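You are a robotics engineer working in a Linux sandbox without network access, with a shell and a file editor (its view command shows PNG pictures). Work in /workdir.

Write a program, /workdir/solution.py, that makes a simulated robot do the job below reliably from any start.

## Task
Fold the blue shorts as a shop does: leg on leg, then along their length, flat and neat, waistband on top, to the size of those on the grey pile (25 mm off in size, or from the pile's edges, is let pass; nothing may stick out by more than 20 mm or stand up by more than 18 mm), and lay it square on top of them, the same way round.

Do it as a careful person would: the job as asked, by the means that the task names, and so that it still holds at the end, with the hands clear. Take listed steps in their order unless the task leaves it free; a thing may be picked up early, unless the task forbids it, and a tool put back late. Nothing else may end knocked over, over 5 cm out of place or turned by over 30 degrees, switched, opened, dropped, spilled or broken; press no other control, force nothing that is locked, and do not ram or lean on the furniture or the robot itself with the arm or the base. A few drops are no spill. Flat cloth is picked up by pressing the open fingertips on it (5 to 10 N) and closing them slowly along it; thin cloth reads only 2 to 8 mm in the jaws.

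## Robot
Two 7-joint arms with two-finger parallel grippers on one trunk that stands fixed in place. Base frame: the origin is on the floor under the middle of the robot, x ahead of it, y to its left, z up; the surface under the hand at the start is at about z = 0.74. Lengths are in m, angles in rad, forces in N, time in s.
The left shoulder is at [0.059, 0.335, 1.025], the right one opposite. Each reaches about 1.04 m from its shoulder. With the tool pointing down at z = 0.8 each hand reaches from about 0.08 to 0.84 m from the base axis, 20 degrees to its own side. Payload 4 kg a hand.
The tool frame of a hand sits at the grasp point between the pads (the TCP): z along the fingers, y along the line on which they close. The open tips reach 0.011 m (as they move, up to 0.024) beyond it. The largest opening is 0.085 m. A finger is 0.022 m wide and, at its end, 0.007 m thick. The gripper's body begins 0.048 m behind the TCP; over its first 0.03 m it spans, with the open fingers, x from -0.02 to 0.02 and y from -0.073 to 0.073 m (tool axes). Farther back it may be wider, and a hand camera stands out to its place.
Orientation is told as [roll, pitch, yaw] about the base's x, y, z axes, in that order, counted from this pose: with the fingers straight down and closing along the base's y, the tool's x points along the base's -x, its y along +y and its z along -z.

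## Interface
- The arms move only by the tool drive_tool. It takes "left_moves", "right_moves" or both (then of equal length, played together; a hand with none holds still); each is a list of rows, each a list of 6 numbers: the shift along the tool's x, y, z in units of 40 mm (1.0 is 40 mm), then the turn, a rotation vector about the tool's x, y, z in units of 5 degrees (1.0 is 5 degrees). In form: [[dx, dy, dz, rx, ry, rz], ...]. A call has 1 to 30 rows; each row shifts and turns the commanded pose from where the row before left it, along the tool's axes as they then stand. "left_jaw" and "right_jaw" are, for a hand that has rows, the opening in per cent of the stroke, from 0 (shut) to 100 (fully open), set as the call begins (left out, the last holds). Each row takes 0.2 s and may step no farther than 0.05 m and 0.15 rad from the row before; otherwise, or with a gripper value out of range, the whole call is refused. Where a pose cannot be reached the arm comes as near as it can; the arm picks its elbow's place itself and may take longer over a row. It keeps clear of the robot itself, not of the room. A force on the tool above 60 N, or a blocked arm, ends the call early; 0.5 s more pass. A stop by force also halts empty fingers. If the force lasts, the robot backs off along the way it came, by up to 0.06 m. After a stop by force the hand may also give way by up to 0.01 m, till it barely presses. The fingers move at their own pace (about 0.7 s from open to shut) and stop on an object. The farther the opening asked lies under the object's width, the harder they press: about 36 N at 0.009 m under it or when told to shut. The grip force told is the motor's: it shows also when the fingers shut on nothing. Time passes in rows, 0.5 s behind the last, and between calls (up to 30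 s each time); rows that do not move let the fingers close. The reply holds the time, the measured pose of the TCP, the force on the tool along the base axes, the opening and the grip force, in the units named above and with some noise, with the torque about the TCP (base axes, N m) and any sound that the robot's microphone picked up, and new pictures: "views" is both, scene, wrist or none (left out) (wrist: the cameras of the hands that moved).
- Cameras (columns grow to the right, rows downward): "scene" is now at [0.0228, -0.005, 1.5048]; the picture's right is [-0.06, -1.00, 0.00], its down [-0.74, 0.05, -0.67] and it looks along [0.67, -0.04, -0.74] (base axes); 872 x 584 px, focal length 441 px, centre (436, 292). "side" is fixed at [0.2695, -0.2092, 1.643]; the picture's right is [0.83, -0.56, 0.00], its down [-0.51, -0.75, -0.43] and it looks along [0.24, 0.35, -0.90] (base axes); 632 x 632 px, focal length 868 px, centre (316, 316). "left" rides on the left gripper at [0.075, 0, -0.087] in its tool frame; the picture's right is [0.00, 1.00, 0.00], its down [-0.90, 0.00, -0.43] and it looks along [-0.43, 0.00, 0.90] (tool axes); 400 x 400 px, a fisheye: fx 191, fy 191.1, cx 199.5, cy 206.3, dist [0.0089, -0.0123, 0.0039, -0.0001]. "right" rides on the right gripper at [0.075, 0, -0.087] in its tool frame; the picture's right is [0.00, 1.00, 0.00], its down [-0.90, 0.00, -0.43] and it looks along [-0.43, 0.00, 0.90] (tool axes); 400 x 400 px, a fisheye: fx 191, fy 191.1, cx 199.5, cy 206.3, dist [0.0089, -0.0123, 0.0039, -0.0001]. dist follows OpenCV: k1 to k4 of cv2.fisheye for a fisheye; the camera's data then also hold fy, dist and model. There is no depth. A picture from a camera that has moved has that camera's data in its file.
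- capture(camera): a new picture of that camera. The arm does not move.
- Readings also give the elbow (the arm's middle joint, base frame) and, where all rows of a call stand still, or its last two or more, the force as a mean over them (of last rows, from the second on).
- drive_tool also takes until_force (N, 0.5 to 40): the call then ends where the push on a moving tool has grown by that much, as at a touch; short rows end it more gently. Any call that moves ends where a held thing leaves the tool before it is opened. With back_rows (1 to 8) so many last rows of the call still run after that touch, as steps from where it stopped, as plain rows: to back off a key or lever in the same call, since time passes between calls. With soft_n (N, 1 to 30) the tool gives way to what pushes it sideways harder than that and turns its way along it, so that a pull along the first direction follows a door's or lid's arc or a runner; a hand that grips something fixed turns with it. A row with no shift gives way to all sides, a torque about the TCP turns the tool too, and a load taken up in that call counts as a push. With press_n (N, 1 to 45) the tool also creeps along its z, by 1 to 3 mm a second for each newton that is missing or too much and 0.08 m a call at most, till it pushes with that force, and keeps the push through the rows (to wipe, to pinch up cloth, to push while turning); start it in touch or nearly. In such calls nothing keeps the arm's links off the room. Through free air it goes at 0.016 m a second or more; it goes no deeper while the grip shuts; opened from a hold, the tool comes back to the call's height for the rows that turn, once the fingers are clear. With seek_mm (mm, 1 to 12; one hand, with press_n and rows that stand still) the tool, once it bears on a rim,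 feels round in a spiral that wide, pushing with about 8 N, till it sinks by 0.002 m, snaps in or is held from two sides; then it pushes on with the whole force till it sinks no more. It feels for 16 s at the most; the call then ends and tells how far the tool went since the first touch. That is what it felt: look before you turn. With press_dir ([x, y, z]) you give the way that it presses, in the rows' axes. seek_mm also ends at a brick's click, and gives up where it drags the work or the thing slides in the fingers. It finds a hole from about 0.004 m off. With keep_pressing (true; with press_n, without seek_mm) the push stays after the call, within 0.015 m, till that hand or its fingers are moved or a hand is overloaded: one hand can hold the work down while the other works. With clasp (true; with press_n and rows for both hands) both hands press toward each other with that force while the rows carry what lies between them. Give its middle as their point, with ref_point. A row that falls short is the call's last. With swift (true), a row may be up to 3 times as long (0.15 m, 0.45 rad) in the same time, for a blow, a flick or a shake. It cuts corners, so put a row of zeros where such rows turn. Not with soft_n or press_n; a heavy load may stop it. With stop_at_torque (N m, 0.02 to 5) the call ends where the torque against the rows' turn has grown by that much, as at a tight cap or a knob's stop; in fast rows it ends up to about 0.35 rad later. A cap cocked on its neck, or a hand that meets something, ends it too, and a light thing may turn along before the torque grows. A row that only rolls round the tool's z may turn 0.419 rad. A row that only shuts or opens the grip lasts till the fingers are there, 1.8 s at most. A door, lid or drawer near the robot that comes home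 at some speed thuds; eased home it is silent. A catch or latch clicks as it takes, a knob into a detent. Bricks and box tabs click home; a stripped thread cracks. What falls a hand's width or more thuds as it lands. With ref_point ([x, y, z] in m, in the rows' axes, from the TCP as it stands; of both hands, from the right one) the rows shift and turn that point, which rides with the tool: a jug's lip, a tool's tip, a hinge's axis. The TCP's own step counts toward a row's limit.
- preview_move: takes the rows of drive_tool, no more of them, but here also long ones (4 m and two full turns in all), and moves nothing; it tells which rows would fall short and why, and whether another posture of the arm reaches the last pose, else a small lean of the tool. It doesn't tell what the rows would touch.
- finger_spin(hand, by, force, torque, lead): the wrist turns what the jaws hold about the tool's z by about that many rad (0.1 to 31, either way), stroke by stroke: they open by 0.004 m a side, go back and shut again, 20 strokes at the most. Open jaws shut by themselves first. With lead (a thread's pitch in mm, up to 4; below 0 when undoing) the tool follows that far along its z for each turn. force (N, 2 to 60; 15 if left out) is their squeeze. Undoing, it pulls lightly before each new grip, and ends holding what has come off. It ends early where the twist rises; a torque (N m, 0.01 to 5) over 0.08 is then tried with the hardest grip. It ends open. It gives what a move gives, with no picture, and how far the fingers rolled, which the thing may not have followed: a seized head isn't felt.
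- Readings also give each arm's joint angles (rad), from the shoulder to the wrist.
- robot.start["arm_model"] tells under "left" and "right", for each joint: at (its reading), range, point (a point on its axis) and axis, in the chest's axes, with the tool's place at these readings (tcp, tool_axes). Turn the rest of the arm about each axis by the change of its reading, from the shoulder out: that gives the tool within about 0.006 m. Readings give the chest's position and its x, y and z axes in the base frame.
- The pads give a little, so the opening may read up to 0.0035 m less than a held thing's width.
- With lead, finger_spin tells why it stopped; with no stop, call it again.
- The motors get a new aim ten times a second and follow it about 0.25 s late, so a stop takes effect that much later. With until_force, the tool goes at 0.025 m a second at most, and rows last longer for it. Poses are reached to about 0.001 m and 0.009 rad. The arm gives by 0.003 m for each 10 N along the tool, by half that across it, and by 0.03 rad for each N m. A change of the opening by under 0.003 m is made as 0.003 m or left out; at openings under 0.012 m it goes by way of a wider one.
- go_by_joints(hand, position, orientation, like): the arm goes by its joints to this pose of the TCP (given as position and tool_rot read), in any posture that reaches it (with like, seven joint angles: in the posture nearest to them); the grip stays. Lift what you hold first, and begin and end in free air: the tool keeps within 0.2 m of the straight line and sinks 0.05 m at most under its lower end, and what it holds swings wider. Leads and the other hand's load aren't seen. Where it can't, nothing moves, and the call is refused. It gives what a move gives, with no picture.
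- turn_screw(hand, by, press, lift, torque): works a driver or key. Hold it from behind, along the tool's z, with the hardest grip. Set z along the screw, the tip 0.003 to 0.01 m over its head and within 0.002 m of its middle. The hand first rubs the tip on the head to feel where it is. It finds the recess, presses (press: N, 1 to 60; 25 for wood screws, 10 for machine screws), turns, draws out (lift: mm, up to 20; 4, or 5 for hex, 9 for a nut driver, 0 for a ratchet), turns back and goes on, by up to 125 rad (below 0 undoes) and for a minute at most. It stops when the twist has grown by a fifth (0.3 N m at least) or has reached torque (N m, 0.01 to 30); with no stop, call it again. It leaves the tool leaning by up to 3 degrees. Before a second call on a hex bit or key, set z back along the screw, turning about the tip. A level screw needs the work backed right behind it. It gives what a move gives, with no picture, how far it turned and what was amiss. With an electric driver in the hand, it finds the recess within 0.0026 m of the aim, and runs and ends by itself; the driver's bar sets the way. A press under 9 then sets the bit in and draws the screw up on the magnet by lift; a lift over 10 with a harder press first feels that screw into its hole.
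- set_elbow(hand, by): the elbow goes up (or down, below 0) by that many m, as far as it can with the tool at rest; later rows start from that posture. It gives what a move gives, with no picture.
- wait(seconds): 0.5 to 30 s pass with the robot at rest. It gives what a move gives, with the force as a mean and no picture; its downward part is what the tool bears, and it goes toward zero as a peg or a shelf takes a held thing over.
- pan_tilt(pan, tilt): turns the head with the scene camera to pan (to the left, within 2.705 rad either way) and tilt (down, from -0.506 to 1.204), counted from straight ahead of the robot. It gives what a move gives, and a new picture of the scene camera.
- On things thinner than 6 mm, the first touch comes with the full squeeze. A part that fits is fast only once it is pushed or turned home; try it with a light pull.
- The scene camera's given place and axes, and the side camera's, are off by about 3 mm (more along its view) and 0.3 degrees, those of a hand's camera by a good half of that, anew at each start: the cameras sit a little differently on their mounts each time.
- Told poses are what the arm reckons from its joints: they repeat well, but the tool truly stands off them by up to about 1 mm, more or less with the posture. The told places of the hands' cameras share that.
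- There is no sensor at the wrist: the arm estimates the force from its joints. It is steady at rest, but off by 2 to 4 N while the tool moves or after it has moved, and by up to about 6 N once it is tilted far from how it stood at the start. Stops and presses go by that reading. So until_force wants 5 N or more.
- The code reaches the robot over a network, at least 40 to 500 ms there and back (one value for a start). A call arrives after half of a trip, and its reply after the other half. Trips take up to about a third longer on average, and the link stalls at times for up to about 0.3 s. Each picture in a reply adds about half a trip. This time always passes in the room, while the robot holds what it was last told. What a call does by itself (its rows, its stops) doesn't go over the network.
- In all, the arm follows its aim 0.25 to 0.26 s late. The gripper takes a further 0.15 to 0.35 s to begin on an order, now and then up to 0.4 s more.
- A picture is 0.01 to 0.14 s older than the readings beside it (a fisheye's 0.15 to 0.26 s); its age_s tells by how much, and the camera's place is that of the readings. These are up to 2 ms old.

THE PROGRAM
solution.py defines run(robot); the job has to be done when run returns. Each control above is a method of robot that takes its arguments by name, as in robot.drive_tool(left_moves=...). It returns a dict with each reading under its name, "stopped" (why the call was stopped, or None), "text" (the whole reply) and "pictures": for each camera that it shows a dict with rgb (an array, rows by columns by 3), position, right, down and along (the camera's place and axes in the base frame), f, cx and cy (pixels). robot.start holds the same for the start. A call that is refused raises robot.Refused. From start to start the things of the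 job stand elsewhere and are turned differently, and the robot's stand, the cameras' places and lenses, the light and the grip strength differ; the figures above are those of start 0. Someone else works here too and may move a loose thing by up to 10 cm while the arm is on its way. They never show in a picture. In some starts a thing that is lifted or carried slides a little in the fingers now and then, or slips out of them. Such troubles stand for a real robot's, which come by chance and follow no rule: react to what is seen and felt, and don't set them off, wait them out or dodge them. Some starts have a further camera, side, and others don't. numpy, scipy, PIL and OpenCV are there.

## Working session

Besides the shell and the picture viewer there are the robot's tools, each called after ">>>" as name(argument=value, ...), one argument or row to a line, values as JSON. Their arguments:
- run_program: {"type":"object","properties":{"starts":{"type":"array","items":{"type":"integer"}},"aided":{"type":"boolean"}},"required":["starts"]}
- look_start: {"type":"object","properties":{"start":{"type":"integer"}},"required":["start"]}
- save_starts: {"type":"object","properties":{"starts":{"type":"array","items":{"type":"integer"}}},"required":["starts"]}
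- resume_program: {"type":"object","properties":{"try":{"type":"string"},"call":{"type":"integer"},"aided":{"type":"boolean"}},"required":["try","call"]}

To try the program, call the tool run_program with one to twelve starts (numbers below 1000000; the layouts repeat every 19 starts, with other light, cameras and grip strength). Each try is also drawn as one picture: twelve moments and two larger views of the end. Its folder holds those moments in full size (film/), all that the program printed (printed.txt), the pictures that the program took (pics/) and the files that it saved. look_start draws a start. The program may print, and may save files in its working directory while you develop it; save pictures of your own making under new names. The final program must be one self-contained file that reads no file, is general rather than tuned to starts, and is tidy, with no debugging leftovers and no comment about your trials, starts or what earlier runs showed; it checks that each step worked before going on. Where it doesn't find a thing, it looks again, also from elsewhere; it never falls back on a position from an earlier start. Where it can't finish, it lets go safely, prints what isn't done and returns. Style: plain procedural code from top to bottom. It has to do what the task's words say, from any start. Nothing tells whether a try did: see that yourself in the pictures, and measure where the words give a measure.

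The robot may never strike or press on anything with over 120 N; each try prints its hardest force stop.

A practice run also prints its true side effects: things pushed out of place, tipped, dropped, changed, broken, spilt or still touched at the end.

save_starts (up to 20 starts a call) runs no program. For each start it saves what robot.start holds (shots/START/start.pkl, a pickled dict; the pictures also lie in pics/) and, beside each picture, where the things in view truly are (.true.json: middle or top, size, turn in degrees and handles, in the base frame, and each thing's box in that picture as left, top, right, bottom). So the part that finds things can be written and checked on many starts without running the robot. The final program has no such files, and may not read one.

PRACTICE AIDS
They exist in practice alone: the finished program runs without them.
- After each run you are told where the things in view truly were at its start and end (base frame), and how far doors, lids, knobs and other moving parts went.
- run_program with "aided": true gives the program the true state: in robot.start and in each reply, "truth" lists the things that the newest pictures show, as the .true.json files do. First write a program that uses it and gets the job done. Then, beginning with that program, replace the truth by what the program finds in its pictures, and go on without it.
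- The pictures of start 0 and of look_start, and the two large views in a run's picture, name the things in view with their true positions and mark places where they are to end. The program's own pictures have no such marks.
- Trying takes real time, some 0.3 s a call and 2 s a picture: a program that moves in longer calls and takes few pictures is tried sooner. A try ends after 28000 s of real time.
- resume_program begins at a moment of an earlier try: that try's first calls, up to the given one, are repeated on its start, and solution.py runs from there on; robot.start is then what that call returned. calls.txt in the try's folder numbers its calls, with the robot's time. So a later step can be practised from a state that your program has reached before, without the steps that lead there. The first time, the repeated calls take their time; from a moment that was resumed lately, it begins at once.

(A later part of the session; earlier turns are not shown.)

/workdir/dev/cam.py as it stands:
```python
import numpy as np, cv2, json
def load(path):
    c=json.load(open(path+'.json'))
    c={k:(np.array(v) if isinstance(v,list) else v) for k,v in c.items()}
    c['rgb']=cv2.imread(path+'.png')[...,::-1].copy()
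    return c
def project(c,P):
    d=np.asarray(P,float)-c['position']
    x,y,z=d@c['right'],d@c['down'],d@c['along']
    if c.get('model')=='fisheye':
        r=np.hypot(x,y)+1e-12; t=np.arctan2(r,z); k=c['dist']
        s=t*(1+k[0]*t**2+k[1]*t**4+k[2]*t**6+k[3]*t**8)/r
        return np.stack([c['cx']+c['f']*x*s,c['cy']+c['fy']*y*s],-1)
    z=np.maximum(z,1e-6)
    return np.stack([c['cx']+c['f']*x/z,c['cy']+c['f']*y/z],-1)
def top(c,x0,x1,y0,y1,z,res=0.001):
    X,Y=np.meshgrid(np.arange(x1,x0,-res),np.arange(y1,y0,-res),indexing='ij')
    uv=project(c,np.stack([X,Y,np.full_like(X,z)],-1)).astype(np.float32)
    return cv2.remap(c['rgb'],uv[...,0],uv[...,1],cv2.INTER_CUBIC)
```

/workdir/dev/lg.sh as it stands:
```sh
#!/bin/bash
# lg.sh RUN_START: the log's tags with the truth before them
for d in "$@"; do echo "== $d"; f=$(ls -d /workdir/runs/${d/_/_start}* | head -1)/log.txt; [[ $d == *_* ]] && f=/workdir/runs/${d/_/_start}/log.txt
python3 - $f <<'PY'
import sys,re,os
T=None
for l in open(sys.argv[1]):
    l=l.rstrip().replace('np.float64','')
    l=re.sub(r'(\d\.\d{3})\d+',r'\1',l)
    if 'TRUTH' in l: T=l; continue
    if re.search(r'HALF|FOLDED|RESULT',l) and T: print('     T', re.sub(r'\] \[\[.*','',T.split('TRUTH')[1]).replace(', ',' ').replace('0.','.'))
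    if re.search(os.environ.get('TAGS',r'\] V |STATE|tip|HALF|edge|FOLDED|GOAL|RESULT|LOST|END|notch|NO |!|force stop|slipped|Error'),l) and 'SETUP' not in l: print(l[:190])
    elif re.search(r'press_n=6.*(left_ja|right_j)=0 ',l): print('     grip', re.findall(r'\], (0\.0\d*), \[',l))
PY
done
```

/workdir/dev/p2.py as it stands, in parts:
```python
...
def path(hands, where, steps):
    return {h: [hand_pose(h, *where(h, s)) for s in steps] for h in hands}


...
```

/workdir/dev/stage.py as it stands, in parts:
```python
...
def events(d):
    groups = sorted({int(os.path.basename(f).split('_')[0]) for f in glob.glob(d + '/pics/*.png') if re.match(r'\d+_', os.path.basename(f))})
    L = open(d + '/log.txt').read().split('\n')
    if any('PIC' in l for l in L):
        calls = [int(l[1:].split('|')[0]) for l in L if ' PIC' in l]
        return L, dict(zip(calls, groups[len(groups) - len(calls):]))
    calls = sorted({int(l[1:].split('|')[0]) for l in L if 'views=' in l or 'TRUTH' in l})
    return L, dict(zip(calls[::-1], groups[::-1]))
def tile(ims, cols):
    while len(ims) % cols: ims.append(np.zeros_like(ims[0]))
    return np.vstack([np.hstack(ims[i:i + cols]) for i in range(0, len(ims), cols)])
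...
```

>>> run_program(
  starts=[41,48,49,50,54,43,51,55,52,39,56,53],
  aided=true,
)

```text
start 41: the program ran to its end; ended at 349 s after 158 calls; force stops 0; side effects: none; picture: runs/027_start41/film.png
truly, at the start (base frame, m): blue shorts middle [0.528, -0.225, 0.769], its own corners (two of the hem, then the upper outer ends) [[0.457, -0.162, 0.748], [0.444, -0.278, 0.741], [0.602, -0.248, 0.742], [0.502, -0.13, 0.745]], the middle of its top edge [0.608, -0.142, 0.742], 20% lying open; folded grey shorts middle [0.586, -0.747, 0.764], turned -105.0 degrees; folded grey shorts middle [0.584, -0.747, 0.748], turned -107.0 degrees
truly, at the end (base frame, m): blue shorts middle [0.49, 0.063, 0.752], its own corners (two of the hem, then the upper outer ends) [[0.351, -0.279, 0.755], [0.375, 0.327, 0.769], [0.698, 0.233, 0.747], [0.479, 0.121, 0.775]], the middle of its top edge [0.53, 0.179, 0.742], 39% lying open

start 48: the program ran to its end; ended at 26 s after 9 calls; force stops 0; side effects: none; picture: runs/027_start48/film.png
truly, at the start (base frame, m): blue shorts middle [0.677, -0.214, 0.769], its own corners (two of the hem, then the upper outer ends) [[0.609, -0.148, 0.748], [0.591, -0.264, 0.741], [0.75, -0.239, 0.742], [0.655, -0.118, 0.745]], the middle of its top edge [0.76, -0.134, 0.742], 20% lying open; folded grey shorts middle [0.711, -0.601, 0.764], turned -96.0 degrees; folded grey shorts middle [0.703, -0.606, 0.748], turned -98.0 degrees
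truly, at the end (base frame, m): blue shorts middle [0.677, -0.214, 0.769], its own corners (two of the hem, then the upper outer ends) [[0.609, -0.148, 0.748], [0.591, -0.264, 0.741], [0.75, -0.239, 0.742], [0.655, -0.118, 0.745]], the middle of its top edge [0.76, -0.134, 0.742], 20% lying open

start 49: the program ran to its end; ended at 399 s after 152 calls; force stops 0; side effects: none; picture: runs/027_start49/film.png
truly, at the start (base frame, m): blue shorts middle [0.554, -0.176, 0.769], its own corners (two of the hem, then the upper outer ends) [[0.484, -0.112, 0.748], [0.47, -0.229, 0.741], [0.628, -0.199, 0.742], [0.529, -0.081, 0.745]], the middle of its top edge [0.634, -0.093, 0.742], 20% lying open; folded grey shorts middle [0.648, -0.611, 0.764], turned -98.0 degrees; folded grey shorts middle [0.642, -0.614, 0.748], turned -101.0 degrees
truly, at the end (base frame, m): blue shorts middle [0.638, -0.586, 0.783], its own corners (two of the hem, then the upper outer ends) [[0.684, -0.768, 0.778], [0.67, -0.734, 0.787], [0.76, -0.644, 0.795], [0.779, -0.64, 0.789]], the middle of its top edge [0.777, -0.476, 0.8], 30% lying open; folded grey shorts middle [0.645, -0.608, 0.764], turned -99.0 degrees; folded grey shorts middle [0.641, -0.607, 0.748], turned -100.0 degrees

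start 50: the program ran to its end; ended at 347 s after 151 calls; force stops 0; side effects: none; picture: runs/027_start50/film.png
truly, at the start (base frame, m): blue shorts middle [0.649, -0.239, 0.769], its own corners (two of the hem, then the upper outer ends) [[0.574, -0.181, 0.748], [0.569, -0.298, 0.741], [0.724, -0.257, 0.742], [0.617, -0.146, 0.745]], the middle of its top edge [0.723, -0.151, 0.742], 20% lying open; folded grey shorts middle [0.638, -0.619, 0.764], turned -107.0 degrees; folded grey shorts middle [0.637, -0.618, 0.748], turned -110.0 degrees
truly, at the end (base frame, m): blue shorts middle [0.637, 0.075, 0.744], its own corners (two of the hem, then the upper outer ends) [[0.851, 0.366, 0.748], [0.867, -0.2, 0.761], [0.423, -0.101, 0.748], [0.404, 0.239, 0.751]], the middle of its top edge [0.419, 0.072, 0.745], 92% lying open

start 54: the program ran to its end; ended at 336 s after 150 calls; force stops 0; side effects: none; picture: runs/027_start54/film.png
truly, at the start (base frame, m): blue shorts middle [0.608, -0.16, 0.769], its own corners (two of the hem, then the upper outer ends) [[0.578, -0.069, 0.748], [0.509, -0.164, 0.741], [0.661, -0.216, 0.742], [0.633, -0.064, 0.745]], the middle of its top edge [0.719, -0.127, 0.742], 20% lying open; folded grey shorts middle [0.646, -0.542, 0.764], turned -101.0 degrees; folded grey shorts middle [0.641, -0.544, 0.748], turned -104.0 degrees
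truly, at the end (base frame, m): blue shorts middle [0.479, 0.054, 0.749], its own corners (two of the hem, then the upper outer ends) [[0.38, 0.398, 0.759], [0.725, -0.061, 0.741], [0.379, -0.207, 0.762], [0.609, 0.05, 0.751]], the middle of its top edge [0.504, -0.084, 0.745], 54% lying open; folded grey shorts middle [0.646, -0.542, 0.764], turned -101.0 degrees

start 43: the program ran to its end; ended at 284 s after 131 calls; force stops 0; side effects: none; picture: runs/027_start43/film.png
truly, at the start (base frame, m): blue shorts middle [0.638, -0.229, 0.769], its own corners (two of the hem, then the upper outer ends) [[0.554, -0.184, 0.748], [0.57, -0.3, 0.741], [0.715, -0.233, 0.742], [0.59, -0.142, 0.745]], the middle of its top edge [0.696, -0.129, 0.742], 20% lying open; folded grey shorts middle [0.597, -0.554, 0.764], turned -82.0 degrees; folded grey shorts middle [0.593, -0.562, 0.748], turned -84.0 degrees
truly, at the end (base frame, m): blue shorts middle [0.584, -0.544, 0.783], its own corners (two of the hem, then the upper outer ends) [[0.639, -0.677, 0.801], [0.663, -0.66, 0.776], [0.705, -0.539, 0.803], [0.736, -0.563, 0.782]], the middle of its top edge [0.694, -0.403, 0.789], 29% lying open; folded grey shorts middle [0.597, -0.554, 0.764], turned -82.0 degrees; folded grey shorts middle [0.593, -0.562, 0.748], turned -84.0 degrees

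start 51: the program ran to its end; ended at 344 s after 139 calls; force stops 0; side effects: none; picture: runs/027_start51/film.png
truly, at the start (base frame, m): blue shorts middle [0.589, 0.291, 0.769], its own corners (two of the hem, then the upper outer ends) [[0.551, 0.378, 0.748], [0.491, 0.278, 0.741], [0.646, 0.24, 0.742], [0.605, 0.389, 0.745]], the middle of its top edge [0.696, 0.334, 0.742], 20% lying open; folded grey shorts middle [0.643, -0.095, 0.764], turned -84.0 degrees; folded grey shorts middle [0.638, -0.106, 0.748], turned -87.0 degrees
truly, at the end (base frame, m): blue shorts middle [0.501, 0.348, 0.746], its own corners (two of the hem, then the upper outer ends) [[0.352, 0.689, 0.761], [0.412, 0.076, 0.748], [0.673, 0.145, 0.744], [0.712, 0.498, 0.751]], the middle of its top edge [0.694, 0.322, 0.742], 67% lying open; folded grey shorts middle [0.643, -0.096, 0.764], turned -84.0 degrees; folded grey shorts middle [0.638, -0.106, 0.748], turned -87.0 degrees

start 55: the program ran to its end; ended at 356 s after 131 calls; force stops 0; side effects: none; picture: runs/027_start55/film.png
truly, at the start (base frame, m): blue shorts middle [0.494, 0.295, 0.769], its own corners (two of the hem, then the upper outer ends) [[0.444, 0.376, 0.748], [0.398, 0.268, 0.741], [0.558, 0.252, 0.742], [0.497, 0.394, 0.745]], the middle of its top edge [0.594, 0.351, 0.742], 20% lying open; folded grey shorts middle [0.475, -0.107, 0.764], turned -112.0 degrees; folded grey shorts middle [0.477, -0.103, 0.748], turned -115.0 degrees
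truly, at the end (base frame, m): blue shorts middle [0.48, 0.367, 0.747], its own corners (two of the hem, then the upper outer ends) [[0.336, 0.698, 0.75], [0.459, 0.08, 0.749], [0.643, 0.166, 0.746], [0.683, 0.514, 0.75]], the middle of its top edge [0.661, 0.338, 0.741], 63% lying open; folded grey shorts middle [0.475, -0.107, 0.764], turned -112.0 degrees; folded grey shorts middle [0.477, -0.103, 0.748], turned -115.0 degrees

start 52: the program ran to its end; ended at 403 s after 174 calls; force stops 0; side effects: none; picture: runs/027_start52/film.png
truly, at the start (base frame, m): blue shorts middle [0.608, -0.139, 0.769], its own corners (two of the hem, then the upper outer ends) [[0.55, -0.063, 0.748], [0.516, -0.176, 0.741], [0.676, -0.174, 0.742], [0.6, -0.04, 0.745]], the middle of its top edge [0.702, -0.071, 0.742], 20% lying open; folded grey shorts middle [0.689, -0.47, 0.764], turned -66.0 degrees; folded grey shorts middle [0.677, -0.468, 0.748], turned -68.0 degrees
truly, at the end (base frame, m): blue shorts middle [0.672, -0.459, 0.782], its own corners (two of the hem, then the upper outer ends) [[0.812, -0.563, 0.765], [0.781, -0.557, 0.792], [0.826, -0.424, 0.789], [0.795, -0.445, 0.798]], the middle of its top edge [0.745, -0.299, 0.797], 30% lying open; folded grey shorts middle [0.689, -0.47, 0.764], turned -66.0 degrees

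start 39: the program ran to its end; ended at 323 s after 129 calls; force stops 0; side effects: none; picture: runs/027_start39/film.png
truly, at the start (base frame, m): blue shorts middle [0.49, -0.052, 0.769], its own corners (two of the hem, then the upper outer ends) [[0.419, 0.011, 0.748], [0.407, -0.106, 0.741], [0.564, -0.074, 0.742], [0.463, 0.043, 0.745]], the middle of its top edge [0.569, 0.032, 0.742], 20% lying open; folded grey shorts middle [0.601, -0.548, 0.764], turned -71.0 degrees; folded grey shorts middle [0.593, -0.55, 0.748], turned -73.0 degrees
truly, at the end (base frame, m): blue shorts middle [0.588, -0.53, 0.782], its own corners (two of the hem, then the upper outer ends) [[0.713, -0.662, 0.793], [0.689, -0.672, 0.773], [0.705, -0.532, 0.808], [0.739, -0.526, 0.781]], the middle of its top edge [0.674, -0.374, 0.798], 30% lying open; folded grey shorts middle [0.601, -0.548, 0.764], turned -71.0 degrees; folded grey shorts middle [0.593, -0.55, 0.748], turned -73.0 degrees

start 56: the program ran to its end; ended at 339 s after 157 calls; force stops 0; side effects: none; picture: runs/027_start56/film.png
truly, at the start (base frame, m): blue shorts middle [0.556, -0.093, 0.769], its own corners (two of the hem, then the upper outer ends) [[0.476, -0.041, 0.748], [0.482, -0.159, 0.741], [0.633, -0.103, 0.742], [0.515, -0.003, 0.745]], the middle of its top edge [0.622, 0.003, 0.742], 20% lying open; folded grey shorts middle [0.618, -0.442, 0.764], turned -90.0 degrees; folded grey shorts middle [0.61, -0.455, 0.748], turned -93.0 degrees
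truly, at the end (base frame, m): blue shorts middle [0.636, 0.093, 0.744], its own corners (two of the hem, then the upper outer ends) [[0.867, 0.382, 0.745], [0.839, -0.175, 0.742], [0.412, -0.073, 0.755], [0.41, 0.264, 0.75]], the middle of its top edge [0.422, 0.092, 0.749], 94% lying open; folded grey shorts middle [0.618, -0.442, 0.764], turned -90.0 degrees; folded grey shorts middle [0.61, -0.455, 0.748], turned -93.0 degrees

start 53: the program ran to its end; ended at 229 s after 106 calls; force stops 0; side effects: none; picture: runs/027_start53/film.png
truly, at the start (base frame, m): blue shorts middle [0.52, -0.005, 0.769], its own corners (two of the hem, then the upper outer ends) [[0.476, 0.079, 0.748], [0.423, -0.026, 0.741], [0.581, -0.052, 0.742], [0.529, 0.093, 0.745]], the middle of its top edge [0.624, 0.045, 0.742], 20% lying open
truly, at the end (base frame, m): blue shorts middle [0.638, -0.49, 0.782], its own corners (two of the hem, then the upper outer ends) [[0.779, -0.606, 0.764], [0.759, -0.62, 0.786], [0.788, -0.474, 0.791], [0.759, -0.474, 0.8]], the middle of its top edge [0.702, -0.317, 0.795], 31% lying open; folded grey shorts middle [0.646, -0.5, 0.764], turned -66.0 degrees; folded grey shorts middle [0.635, -0.498, 0.748], turned -68.0 degrees
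```

```bash
cd /workdir; for d in runs/027_start*; do s=${d##*start}; echo "== $s"; TAGS='STATE|leg |HALF|LOST|RESULT|FOLDED|MISS|PUSH|BACK|width|END|NO ' dev/lg.sh 027_$s | grep -v "^==" | sed 's/|[ 0-9]*\]/]/; s/, /,/g; s/0\././g' | awk '/leg/{printf " %s", substr($0, index($0,"leg")+3); next} {printf "\n%s", substr($0,1,125)}'; echo; done
```

```text
== 39

[6| 18.5] STATE 0 0 .05 [.371,-.107,-.334] .403 .387
[35| 91.9] STATE 2 0 .1 [.718,.089,3.188] .544 .36
[47|119.8] STATE 1 0 .118 [.609,-.027,2.925] .466 .51
[59|149.1] STATE 0 0 .086 [.681,.048,3.097] .482 .507
[78|195.3] STATE 2 0 .163 [.768,.074,3.041] .999 .403
[89|222.2] STATE 0 1 .222 [.405,.089,.014] .997 .341  1 [.478,.286] [.466,.063] .312 .297  -1 [.458,.302] [.454,.061] .319 .308  1 [.478,.286] [.466,.063] .314 .296  -1 [.458,.302] [.454,.06] .321 .304
     T  .771 .47 [[.873 -.212 .759] [.843 -.22 .741] [.4 -.085 .741] [.415 -.09 .763]] [.41 .077 .758
[99|246.5] HALF [.419,.079,-.001] .992 .113 [[-.011,-.301],[.465,.003]]  -1 [.462,.297] [.465,.054] .269 .304
[99|246.5] width .303 -.017
     grip ['.008','.008']
     T  .774 .31 [[.873 -.216 .759] [.843 -.22 .741] [.928 -.085 .769] [.972 -.094 .749]] [.953 .075 .763
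[112|277.9] FOLDED [.834,-.071,-.019] .833 .068 [.267,.303]
     grip ['.010','.008']
     T  .808 .3 [[.713 -.662 .793] [.689 -.672 .773] [.705 -.532 .808] [.739 -.526 .781]] [.674 -.374 .798
[128|32.6] RESULT [.004,.001] -.003 .901 .068 [[.004,.008],[-.002,-.004]]
== 41

[6| 18.6] STATE 0 0 .05 [.406,-.28,-.339] .401 .385
[45|102.8] STATE 2 0 .176 [.815,.03,3.158] .957 .408
[57|128.1] STATE 0 1 .215 [.396,.043,-.046] .897 .472
[70|155.2] STATE 2 1 .167 [.738,.006,3.138] .963 .455
[83|182.6] STATE 2 1 .139 [.667,.094,3.262] .471 .529
[95|207.3] STATE 1 1 .092 [.658,.09,3.256] .51 .434
[107|235.1] STATE 0 1 .119 [.384,.135,.267] .449 .588
[136|301.7] STATE 2 1 .164 [.671,.2,3.584] .88 .464
[148|325.4] STATE 2 1 .137 [.597,.186,3.636] .507 .516
[158|348.5] END Done()
== 43

[6| 18.8] STATE 0 0 .052 [.538,-.323,-.08] .4 .411
[12| 34.5] LOST stopped in row 11 (left hand): the held thing left the tool; the commanded pose is now the measured one
[16| 4.1] STATE 0 0 .051 [.415,-.04,.492] .369 .406
[45|102.7] STATE 2 0 .136 [.715,.019,2.992] .491 .521
[57|127.6] STATE 1 0 .162 [.795,.054,3.108] .999 .297
[68|151.1] STATE 0 1 .217 [.411,.064,.053] .995 .371  1 [.479,.278] [.467,.06] .225 .309  -1 [.424,.281] [.46,.047] .42 .312
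[80|174.7] STATE 2 1 .165 [.773,-.0,2.964] .978 .336
[91|199.4] STATE 0 2 .222 [.402,.079,-.012] .997 .36  1 [.478,.29] [.47,.06] .234 .304  -1 [.465,.29] [.459,.047] .298 .326  1 [.478,.29] [.47,.06] .234 .303  -1 [.465,.29] [.459,.047] .299 .328
     T  .781 .45 [[.833 -.201 .767] [.844 -.205 .741] [.406 -.098 .749] [.408 -.104 .771]] [.416 .04 .769
[101|219.0] HALF [.407,.054,.03] .948 .106 [[-.004,-.307],[.472,-.004]]  -1 [.445,.308] [.453,.045] .262 .332
[101|219.0] width .281 -.069
     grip ['.009','.010']
     T  .789 .29 [[.83 -.21 .773] [.844 -.205 .741] [.935 -.086 .769] [.969 -.116 .754]] [.945 .047 .757
[114|245.9] FOLDED [.831,-.085,.053] .742 .066 [.276,.294]
     grip ['.008','.012']
     T  .81 .29 [[.639 -.677 .801] [.663 -.66 .776] [.705 -.539 .803] [.736 -.563 .782]] [.694 -.403 .789
[130|282.6] RESULT [-.006,-.006] -.023 .828 .067 [[-.006,-.003],[-.009,-.01]]
== 48

[9| 25.4] END Lost('the shorts are not in view')
== 49

[6| 2.8] STATE 0 0 .049 [.434,-.232,-.339] .396 .379
[45|123.6] STATE 2 0 .094 [.655,.143,3.288] .489 .407
[58|153.0] STATE 1 0 .12 [.617,.065,3.596] .488 .555
[70|18.9] STATE 0 0 .077 [.564,.127,3.578] .471 .578
[89|227.7] STATE 2 0 .166 [.803,.134,3.264] .997 .267
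[100|255.5] STATE 0 1 .219 [.413,.093,.031] .997 .364  1 [.481,.296] [.465,.056] .251 .279  -1 [.453,.287] [.465,.063] .364 .289  1 [.481,.295] [.466,.056] .253 .28  -1 [.454,.288] [.465,.063] .35 .287
     T  .771 .47 [[.872 -.207 .753] [.846 -.182 .742] [.411 -.093 .749] [.411 -.084 .765]] [.413 .081 .755
[110|284.4] HALF [.416,.084,.026] .981 .111 [[-.005,-.302],[.465,-.001]]  -1 [.448,.303] [.471,.057] .268 .252
[110|284.4] width .304 -.0
     grip ['.010','.007']
     T  .774 .31 [[.87 -.208 .753] [.846 -.182 .742] [.961 -.061 .762] [.975 -.057 .758]] [.943 .106 .766
[123|318.6] FOLDED [.844,-.051,.038] .789 .07 [.277,.315]
[124|321.7] PUSH [.656,-.611,-.149] [.646,-.478,.301]
     grip ['.013','.011']
     T  .808 .3 [[.744 -.605 .779] [.719 -.577 .787] [.771 -.461 .795] [.787 -.451 .789]] [.727 -.299 .8
[144|375.7] RESULT [.003,.003] .021 .866 .069 [[.005,.009],[.001,.002]]
[151|396.3] BACK [-.004,.001] .004 .874 .069 [.269,.303]
== 50

[6| 18.8] STATE 0 0 .05 [.535,-.308,-.261] .395 .387
[21| 55.3] LOST stopped in row 8 (left hand): the held thing left the tool; the commanded pose is now the measured one
[25| 61.2] STATE 0 0 .071 [.384,.049,.351] .425 .377
[54|127.5] STATE 2 0 .124 [.441,-.035,-.416] .45 1.002
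[66|154.1] STATE 1 0 .146 [.765,.061,3.253] .658 .348
[78|18.8] STATE 0 0 .123 [.397,-.046,-.102] .462 .542
[107|246.7] STATE 2 0 .131 [.609,.029,2.604] .487 .563
[119|275.1] STATE 1 0 .169 [.808,.097,3.229] .995 .284
[130|30.0] STATE 0 1 .212 [.414,.065,.009] .999 .355  1 [.458,.277] [.452,.044] .365 .323  -1 [.449,.258] [.46,.075] .391 .324
[142|324.5] STATE 2 1 .162 [.778,.076,3.181] .999 .319
[151|347.0] END Done()
== 51

[6| 19.0] STATE 0 0 .049 [.564,.136,.609] .373 .397
[56|139.3] STATE 2 0 .124 [.362,.331,-.04] .478 .55
[69|173.9] STATE 1 0 .154 [.702,.453,3.387] .957 .341
[80|199.8] STATE 0 1 .215 [.396,.314,.008] .989 .35  1 [.476,.286] [.453,.053] .245 .36  -1 [.451,.259] [.44,.037] .391 .433
[93|23.2] STATE 2 1 .168 [.748,.343,3.1] .99 .287
[105|261.2] STATE 0 2 .216 [.402,.323,.027] .995 .379  1 [.475,.293] [.442,.047] .267 .402  -1 [.407,.276] [.456,.043] .375 .323
[118|295.9] STATE 2 2 .159 [.722,.33,3.037] .949 .348
[129|321.2] STATE 0 3 .218 [.402,.322,.046] .997 .417  1 [.488,.292] [.466,.048] .233 .307  -1 [.393,.269] [.456,.037] .392 .307
[139|344.2] END Done()
== 52

[6| 18.1] STATE 0 0 .05 [.762,-.154,2.33] .408 .451
[55|128.6] STATE 2 0 .102 [.697,.172,3.265] .455 .519
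[67|155.2] STATE 1 0 .124 [.673,-.009,2.822] .595 .522
[79|181.5] STATE 0 0 .09 [.674,.067,3.02] .509 .504
[98|224.9] STATE 2 0 .177 [.891,.143,3.14] .977 .327
[109|249.8] STATE 0 1 .227 [.446,.145,-.007] .99 .373  1 [.445,.294] [.474,.067] .416 .364  -1 [.488,.296] [.483,.057] .183 .287
[121|278.2] STATE 2 1 .172 [.841,.169,3.209] .99 .335
[133|308.3] STATE 0 2 .228 [.435,.142,-.004] .984 .411  1 [.495,.286] [.47,.055] .312 .358  -1 [.469,.29] [.462,.046] .316 .292  1 [.495,.286] [.47,.055] .311 .358  -1 [.469,.289] [.462,.046] .316 .292
     T  .779 .48 [[.895 -.167 .741] [.856 -.146 .753] [.43 -.025 .774] [.443 -.037 .748]] [.425 .126 .744
[143|33.1] HALF [.436,.134,.004] .99 .114 [[-.006,-.302],[.468,.006]]  -1 [.462,.287] [.47,.046] .358 .257
[143|33.1] width .287 -.07
     grip ['.006','.008']
     T  .777 .31 [[.893 -.163 .742] [.855 -.147 .756] [.985 -.052 .758] [.949 -.054 .764]] [.971 .098 .766
[156|359.2] FOLDED [.851,-.032,-.088] .858 .072 [.283,.301]
     grip ['.011','.010']
     T  .812 .3 [[.812 -.563 .765] [.781 -.557 .792] [.826 -.424 .789] [.795 -.445 .798]] [.745 -.299 .797
[173|40.6] RESULT [.005,-.005] .025 .876 .07 [[.002,.008],[.005,-.01]]
== 53

[6| 17.8] STATE 0 0 .047 [.654,.129,3.273] .324 .497
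[55|118.2] STATE 2 0 .167 [.713,.008,2.878] .851 .336
[66|14.5] STATE 0 1 .225 [.394,.085,-.026] .996 .365  1 [.473,.302] [.465,.056] .236 .318  -1 [.483,.291] [.462,.051] .321 .361  1 [.473,.302] [.465,.057] .235 .318  -1 [.482,.292] [.462,.051] .323 .364
     T  .772 .5 [[.859 -.23 .741] [.846 -.24 .751] [.398 -.096 .76] [.401 -.089 .746]] [.394 .075 .755
[76|164.6] HALF [.401,.07,-.022] .979 .115 [[-.006,-.306],[.463,.003]]  -1 [.454,.309] [.452,.036] .278 .379
[76|164.6] width .304 -.028
     grip ['.009','.012']
     T  .778 .31 [[.856 -.231 .741] [.842 -.239 .75] [.949 -.119 .758] [.922 -.104 .767]] [.958 .056 .762
[89|192.5] FOLDED [.822,-.078,-.105] .81 .067 [.263,.305]
     grip ['.008','.008']
     T  .807 .31 [[.779 -.606 .764] [.759 -.62 .786] [.788 -.474 .791] [.759 -.474 .8]] [.702 -.317 .795
[105|227.0] RESULT [.006,-.01] -.001 .912 .07 [[.006,-.009],[.001,-.013]]
== 54

[6| 18.8] STATE 0 0 .049 [.47,-.181,.871] .422 .378
[45|104.5] STATE 2 0 .173 [.775,.133,3.214] .996 .352
[56|13.8] STATE 0 1 .226 [.385,.099,.059] .99 .387  1 [.477,.294] [.474,.064] .279 .368  -1 [.494,.291] [.473,.052] .157 .305  1 [.478,.294] [.475,.064] .27 .367  -1 [.494,.291] [.473,.053] .157 .306 s Lost('stopped in row 12 (left hand): the held thing left the tool; the commanded pose is now the measured one') s Spoiled('the shorts do not lie flat')
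[73|161.6] STATE 0 0 .158 [.374,.075,.14] .528 .404
[92|202.4] STATE 2 0 .177 [.77,.169,3.302] .996 .377
[102|226.4] STATE 0 1 .214 [.404,.1,.083] .994 .421  1 [.459,.244] [.467,.055] .392 .306  -1 [.458,.296] [.459,.051] .217 .314
[115|253.1] STATE 2 1 .164 [.739,.111,3.135] .996 .421
[126|278.6] STATE 0 2 .215 [.389,.103,.059] .987 .454  1 [.464,.25] [.467,.058] .395 .302  -1 [.442,.282] [.461,.044] .409 .297
[140|312.1] STATE 2 2 .162 [.731,.095,3.108] .994 .465
[150|335.6] END Done()
== 55

[6| 2.1] STATE 0 0 .05 [.434,.42,-.41] .365 .455
[36|101.9] STATE 2 0 .184 [.813,.392,3.171] .987 .394
[48|135.9] STATE 0 1 .219 [.389,.341,-.037] .966 .34  1 [.453,.298] [.464,.057] .247 .295  -1 [.422,.273] [.45,.054] .412 .403
[60|166.5] STATE 2 1 .163 [.71,.39,3.178] .955 .31
[72|20.0] STATE 0 2 .225 [.39,.339,.066] .99 .346  1 [.46,.303] [.468,.053] .3 .321  -1 [.422,.279] [.464,.053] .451 .346
[85|233.9] STATE 2 2 .16 [.699,.356,3.101] .878 .341
[96|262.9] STATE 0 3 .211 [.401,.341,.089] .994 .358  1 [.457,.298] [.467,.063] .331 .313  -1 [.364,.287] [.452,.04] .346 .274
[109|296.4] STATE 2 3 .151 [.68,.356,3.043] .794 .323
[121|328.4] STATE 0 4 .215 [.394,.329,.078] .991 .383  1 [.458,.298] [.471,.059] .375 .304  -1 [.35,.283] [.452,.046] .446 .348
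[131|355.6] END Done()
== 56

[6| 17.1] STATE 0 0 .047 [.447,-.171,-.161] .391 .377
[35| 79.5] STATE 2 0 .09 [.713,.028,3.007] .527 .513
[47|102.9] STATE 1 0 .113 [.613,-.04,2.807] .585 .498
[59|129.4] STATE 0 0 .088 [.642,.017,3.015] .518 .511
[78|171.0] STATE 2 0 .127 [.71,.003,2.731] .868 .351
[89|194.4] STATE 0 1 .215 [.41,.097,-.018] .999 .368  1 [.452,.3] [.46,.065] .277 .267  -1 [.436,.298] [.454,.066] .392 .267
[101|217.9] STATE 2 1 .162 [.781,.092,3.144] .997 .345
[112|24.7] STATE 0 2 .218 [.403,.098,.029] .998 .395  1 [.468,.29] [.464,.054] .36 .275  -1 [.435,.299] [.458,.061] .406 .299
[124|263.9] STATE 2 2 .163 [.783,.092,3.129] .997 .323
[135|288.1] STATE 0 3 .22 [.4,.095,.027] .997 .39  1 [.47,.283] [.462,.05] .38 .309  -1 [.441,.291] [.463,.056] .456 .275
[148|319.3] STATE 2 3 .163 [.787,.093,3.12] .996 .351
[157|338.5] END Done()
```

```bash
cd /workdir; PX=330 COLS=5 HALF=0.36 python3 dev/pick.py 027_55:36:s:t 027_55:48:s:t 027_55:60:s:t 027_55:72:s:t 027_55:85:s:t 027_55:96:s:t 027_55:109:s:t 027_55:121:s:t 027_51:69:s:t 027_51:80:s:t 027_51:93:s:t 027_51:105:s:t 027_51:118:s:t 027_51:129:s:t 027_56:78:s:t 027_56:89:s:t 027_56:101:s:t 027_56:112:s:t 027_56:124:s:t 027_56:135:s:t
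```

```text
(no output)
```

View /workdir/dev/v.png

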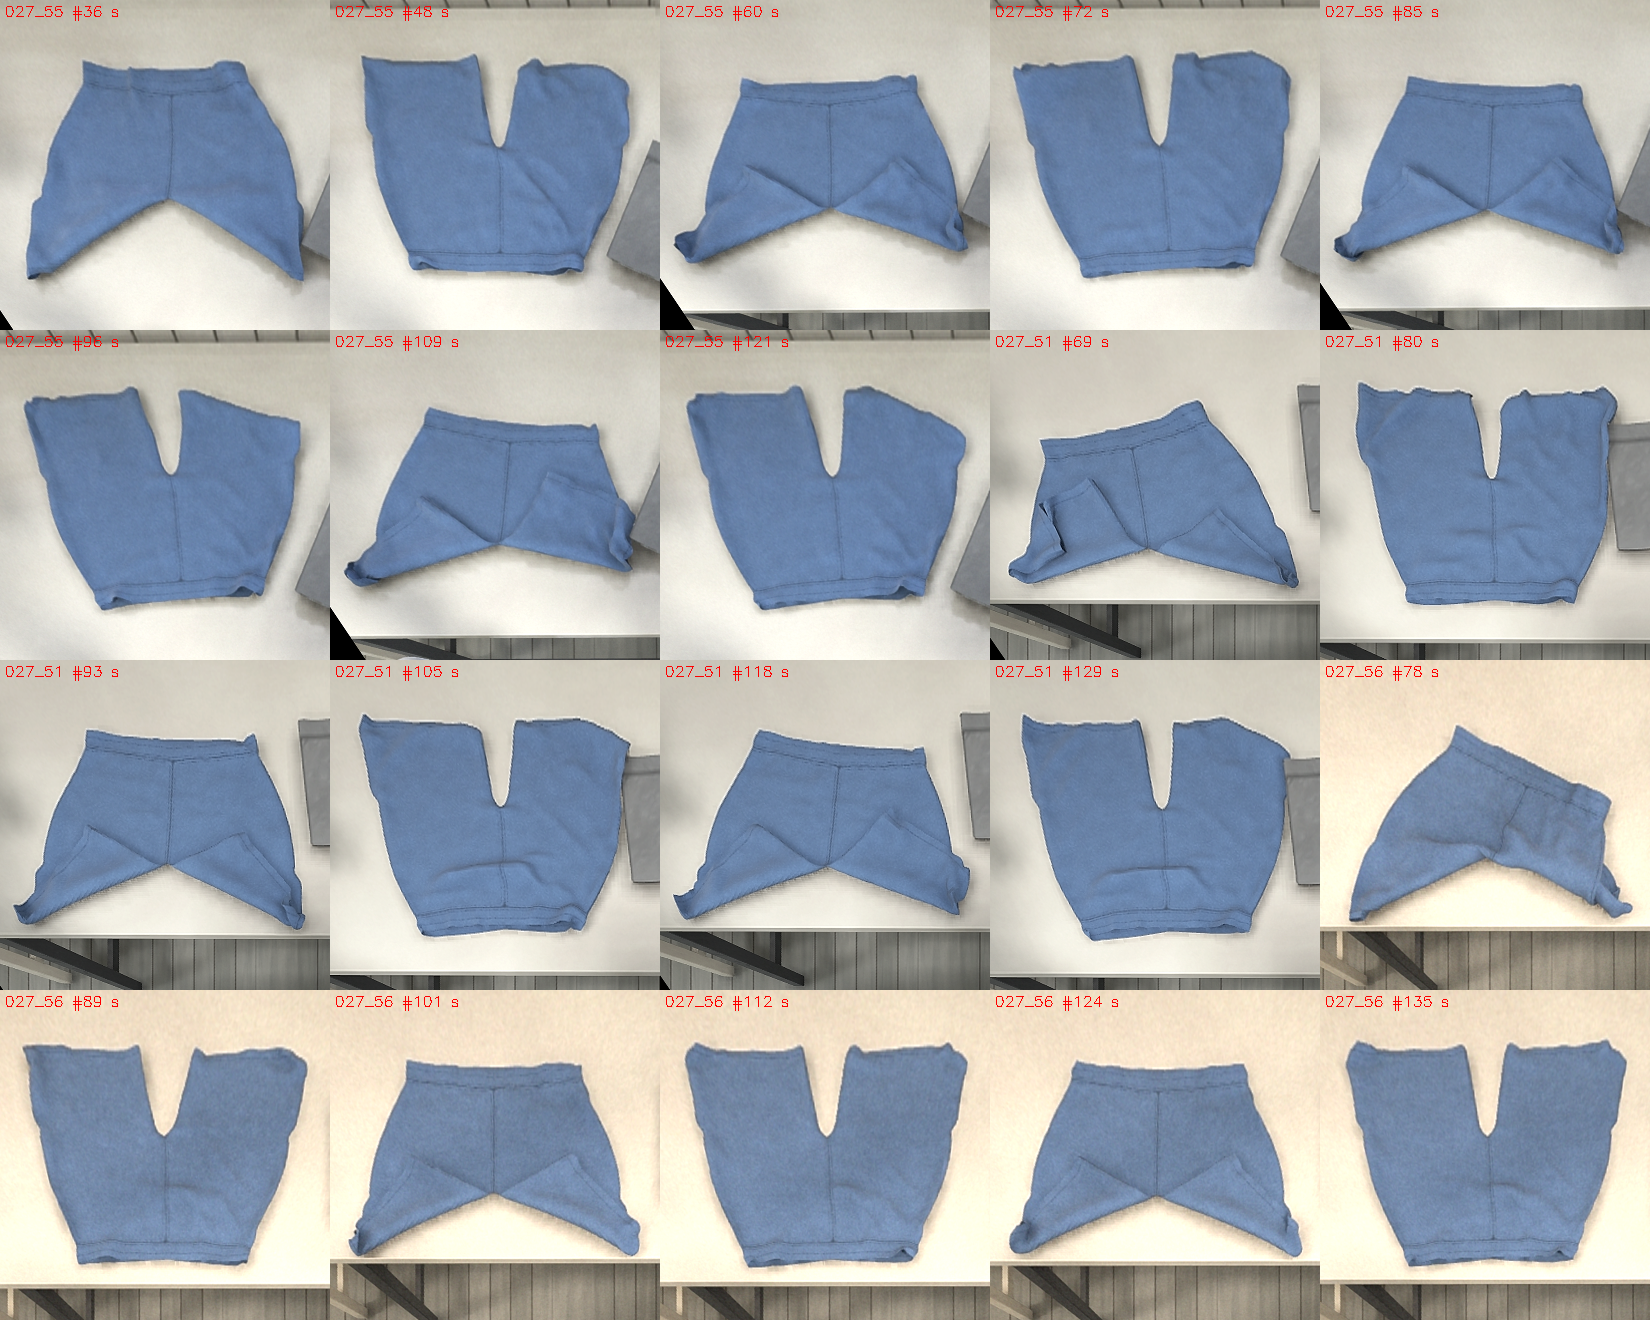

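View /workdir/runs/027_start48/film.png

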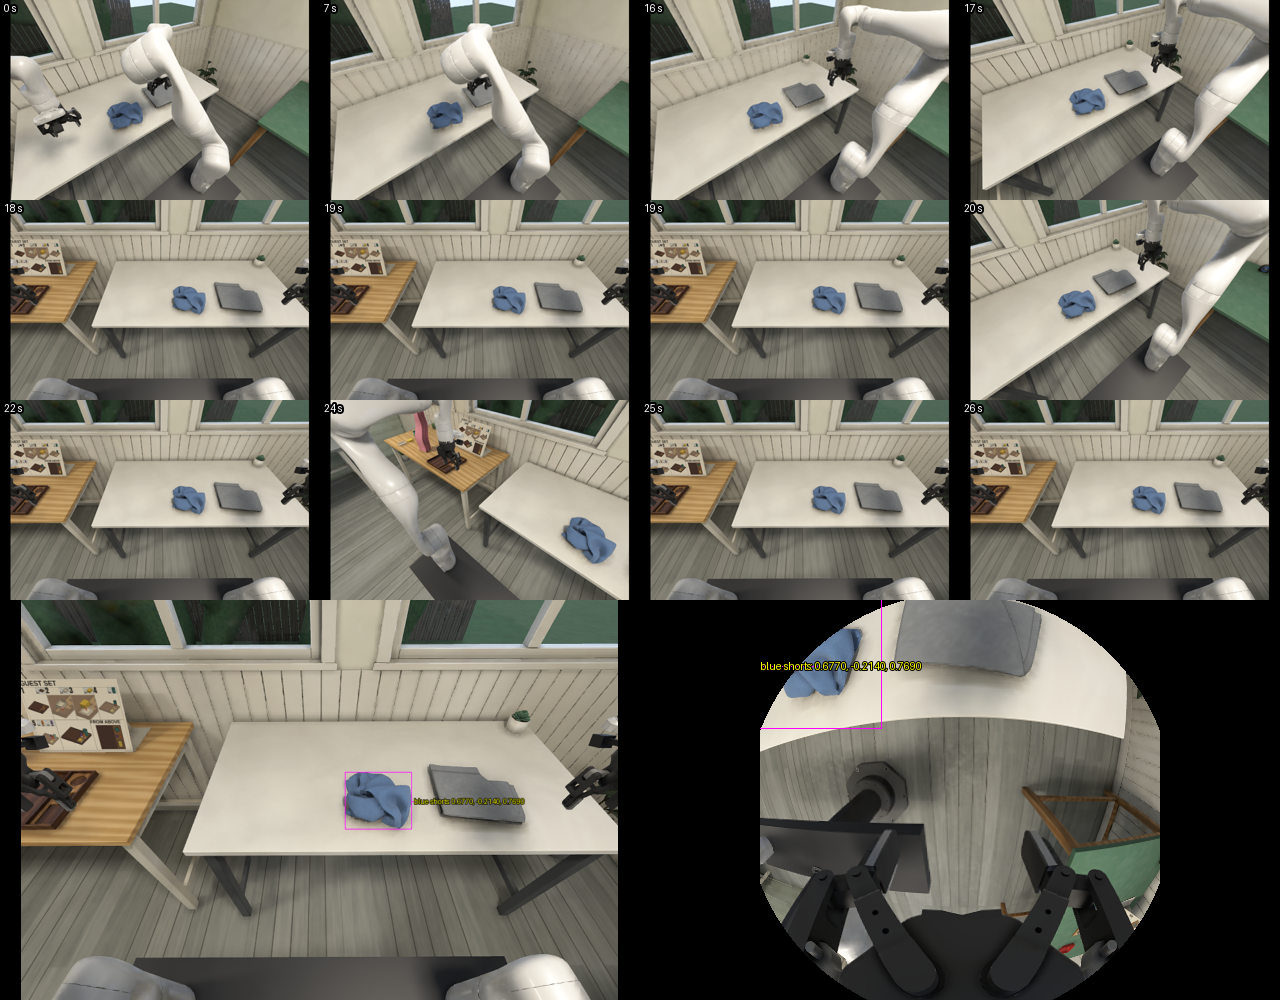

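```bash
cd /workdir; grep -n "pinch\|PIC" runs/027_start55/log.txt | cut -c1-150 | sed -n 1,60p | grep pinch; ls runs/027_start48/pics; python3 - <<'EOF'
import cv2,numpy as np,glob
for f in sorted(glob.glob('runs/027_start48/pics/*scene.png'))[:4]:
    im=cv2.imread(f)[...,::-1].astype(float)
    g=cv2.GaussianBlur(im,(0,0),.8); r=(g[...,2]-g[...,0])/(g[...,2]+g[...,0]+12)
    print(f, np.percentile(r,[5,50,95,99,99.5,99.9]).round(3), im[330,520], im[330,380])
EOF
```

```text
20:[7| 25.0|  43] pinch ('left', [0.358, 0.266], [0.354, 0.282])
35:[17| 50.9| 285] pinch ('left', [0.499, 0.518], [0.506, 0.496])
47:[24| 71.9| 471] pinch ('right', [0.59, 0.26], [0.585, 0.251])
65:[37|107.4| 688] pinch ('left', [0.819, 0.567], [0.805, 0.547]) ('right', [0.813, 0.226], [0.8, 0.206])
84:[49|140.2| 861] pinch ('left', [0.853, 0.623], [0.849, 0.61]) ('right', [0.8, 0.053], [0.789, 0.037])
101:[61|171.7|1090] pinch ('left', [0.711, 0.571], [0.696, 0.558]) ('right', [0.717, 0.197], [0.717, 0.183])
120:[73|205.0|1299] pinch ('left', [0.829, 0.672], [0.823, 0.64]) ('right', [0.83, 0.088], [0.819, 0.071])
138:[86|238.6|1506] pinch ('left', [0.71, 0.546], [0.709, 0.537]) ('right', [0.69, 0.177], [0.69, 0.165])
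156:[97|268.0|1755] pinch ('left', [0.829, 0.679], [0.828, 0.651]) ('right', [0.789, 0.087], [0.766, 0.069])
174:[110|301.6|1983] pinch ('left', [0.701, 0.53], [0.694, 0.522]) ('right', [0.664, 0.167], [0.66, 0.155])
193:[122|333.5|2192] pinch ('left', [0.826, 0.662], [0.821, 0.633]) ('right', [0.764, 0.074], [0.755, 0.056])
000_left.json
000_left.png
000_right.json
000_right.png
000_scene.json
000_scene.png
000_side.json
000_side.png
005_scene.json
005_scene.png
006_scene.json
006_scene.png
007_scene.json
007_scene.png
008_scene.json
008_scene.png
009_scene.json
009_scene.png
010_scene.json
010_scene.png
011_scene.json
011_scene.png
runs/027_start48/pics/000_scene.png [-0.184 -0.146 -0.071  0.091  0.12   0.14 ] [223. 192. 168.] [ 77.  83. 101.]
runs/027_start48/pics/005_scene.png [-0.179 -0.146 -0.08   0.083  0.112  0.122] [105.  92.  76.] [200. 167. 140.]
runs/027_start48/pics/006_scene.png [-0.347 -0.154 -0.073  0.079  0.11   0.12 ] [180. 151. 126.] [224. 191. 165.]
runs/027_start48/pics/007_scene.png [-0.348 -0.154 -0.072  0.078  0.109  0.12 ] [179. 153. 126.] [226. 194. 169.]
```

```bash
cd /workdir; PX=400 COLS=4 HALF=0.12 python3 - <<'EOF'
import sys,os,glob,numpy as np,cv2
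sys.path.insert(0,'dev')
from stage import *
ims=[]
for r,ns in (('027_start55',(49,73,97,122)),('027_start56',(90,113,136,None)),('027_start51',(81,106,130,None))):
    d='runs/'+r; L,ev=events(d)
    for n in ns:
        if n is None: ims.append(np.zeros((400,400,3),np.uint8)); continue
        k=max(k for k in ev if k<=n and os.path.exists('%s/pics/%03d_right.png'%(d,ev[k])))
        im=cv2.imread('%s/pics/%03d_right.png'%(d,ev[k]))[60:300,80:320]
        im=cv2.resize(im,(400,400),interpolation=cv2.INTER_CUBIC); cv2.putText(im,'%s %d'%(r,k),(4,16),0,.5,(0,0,255),1); ims.append(im)
cv2.imwrite('dev/v.png',tile(ims,4))
EOF
```

```text
(no output)
```

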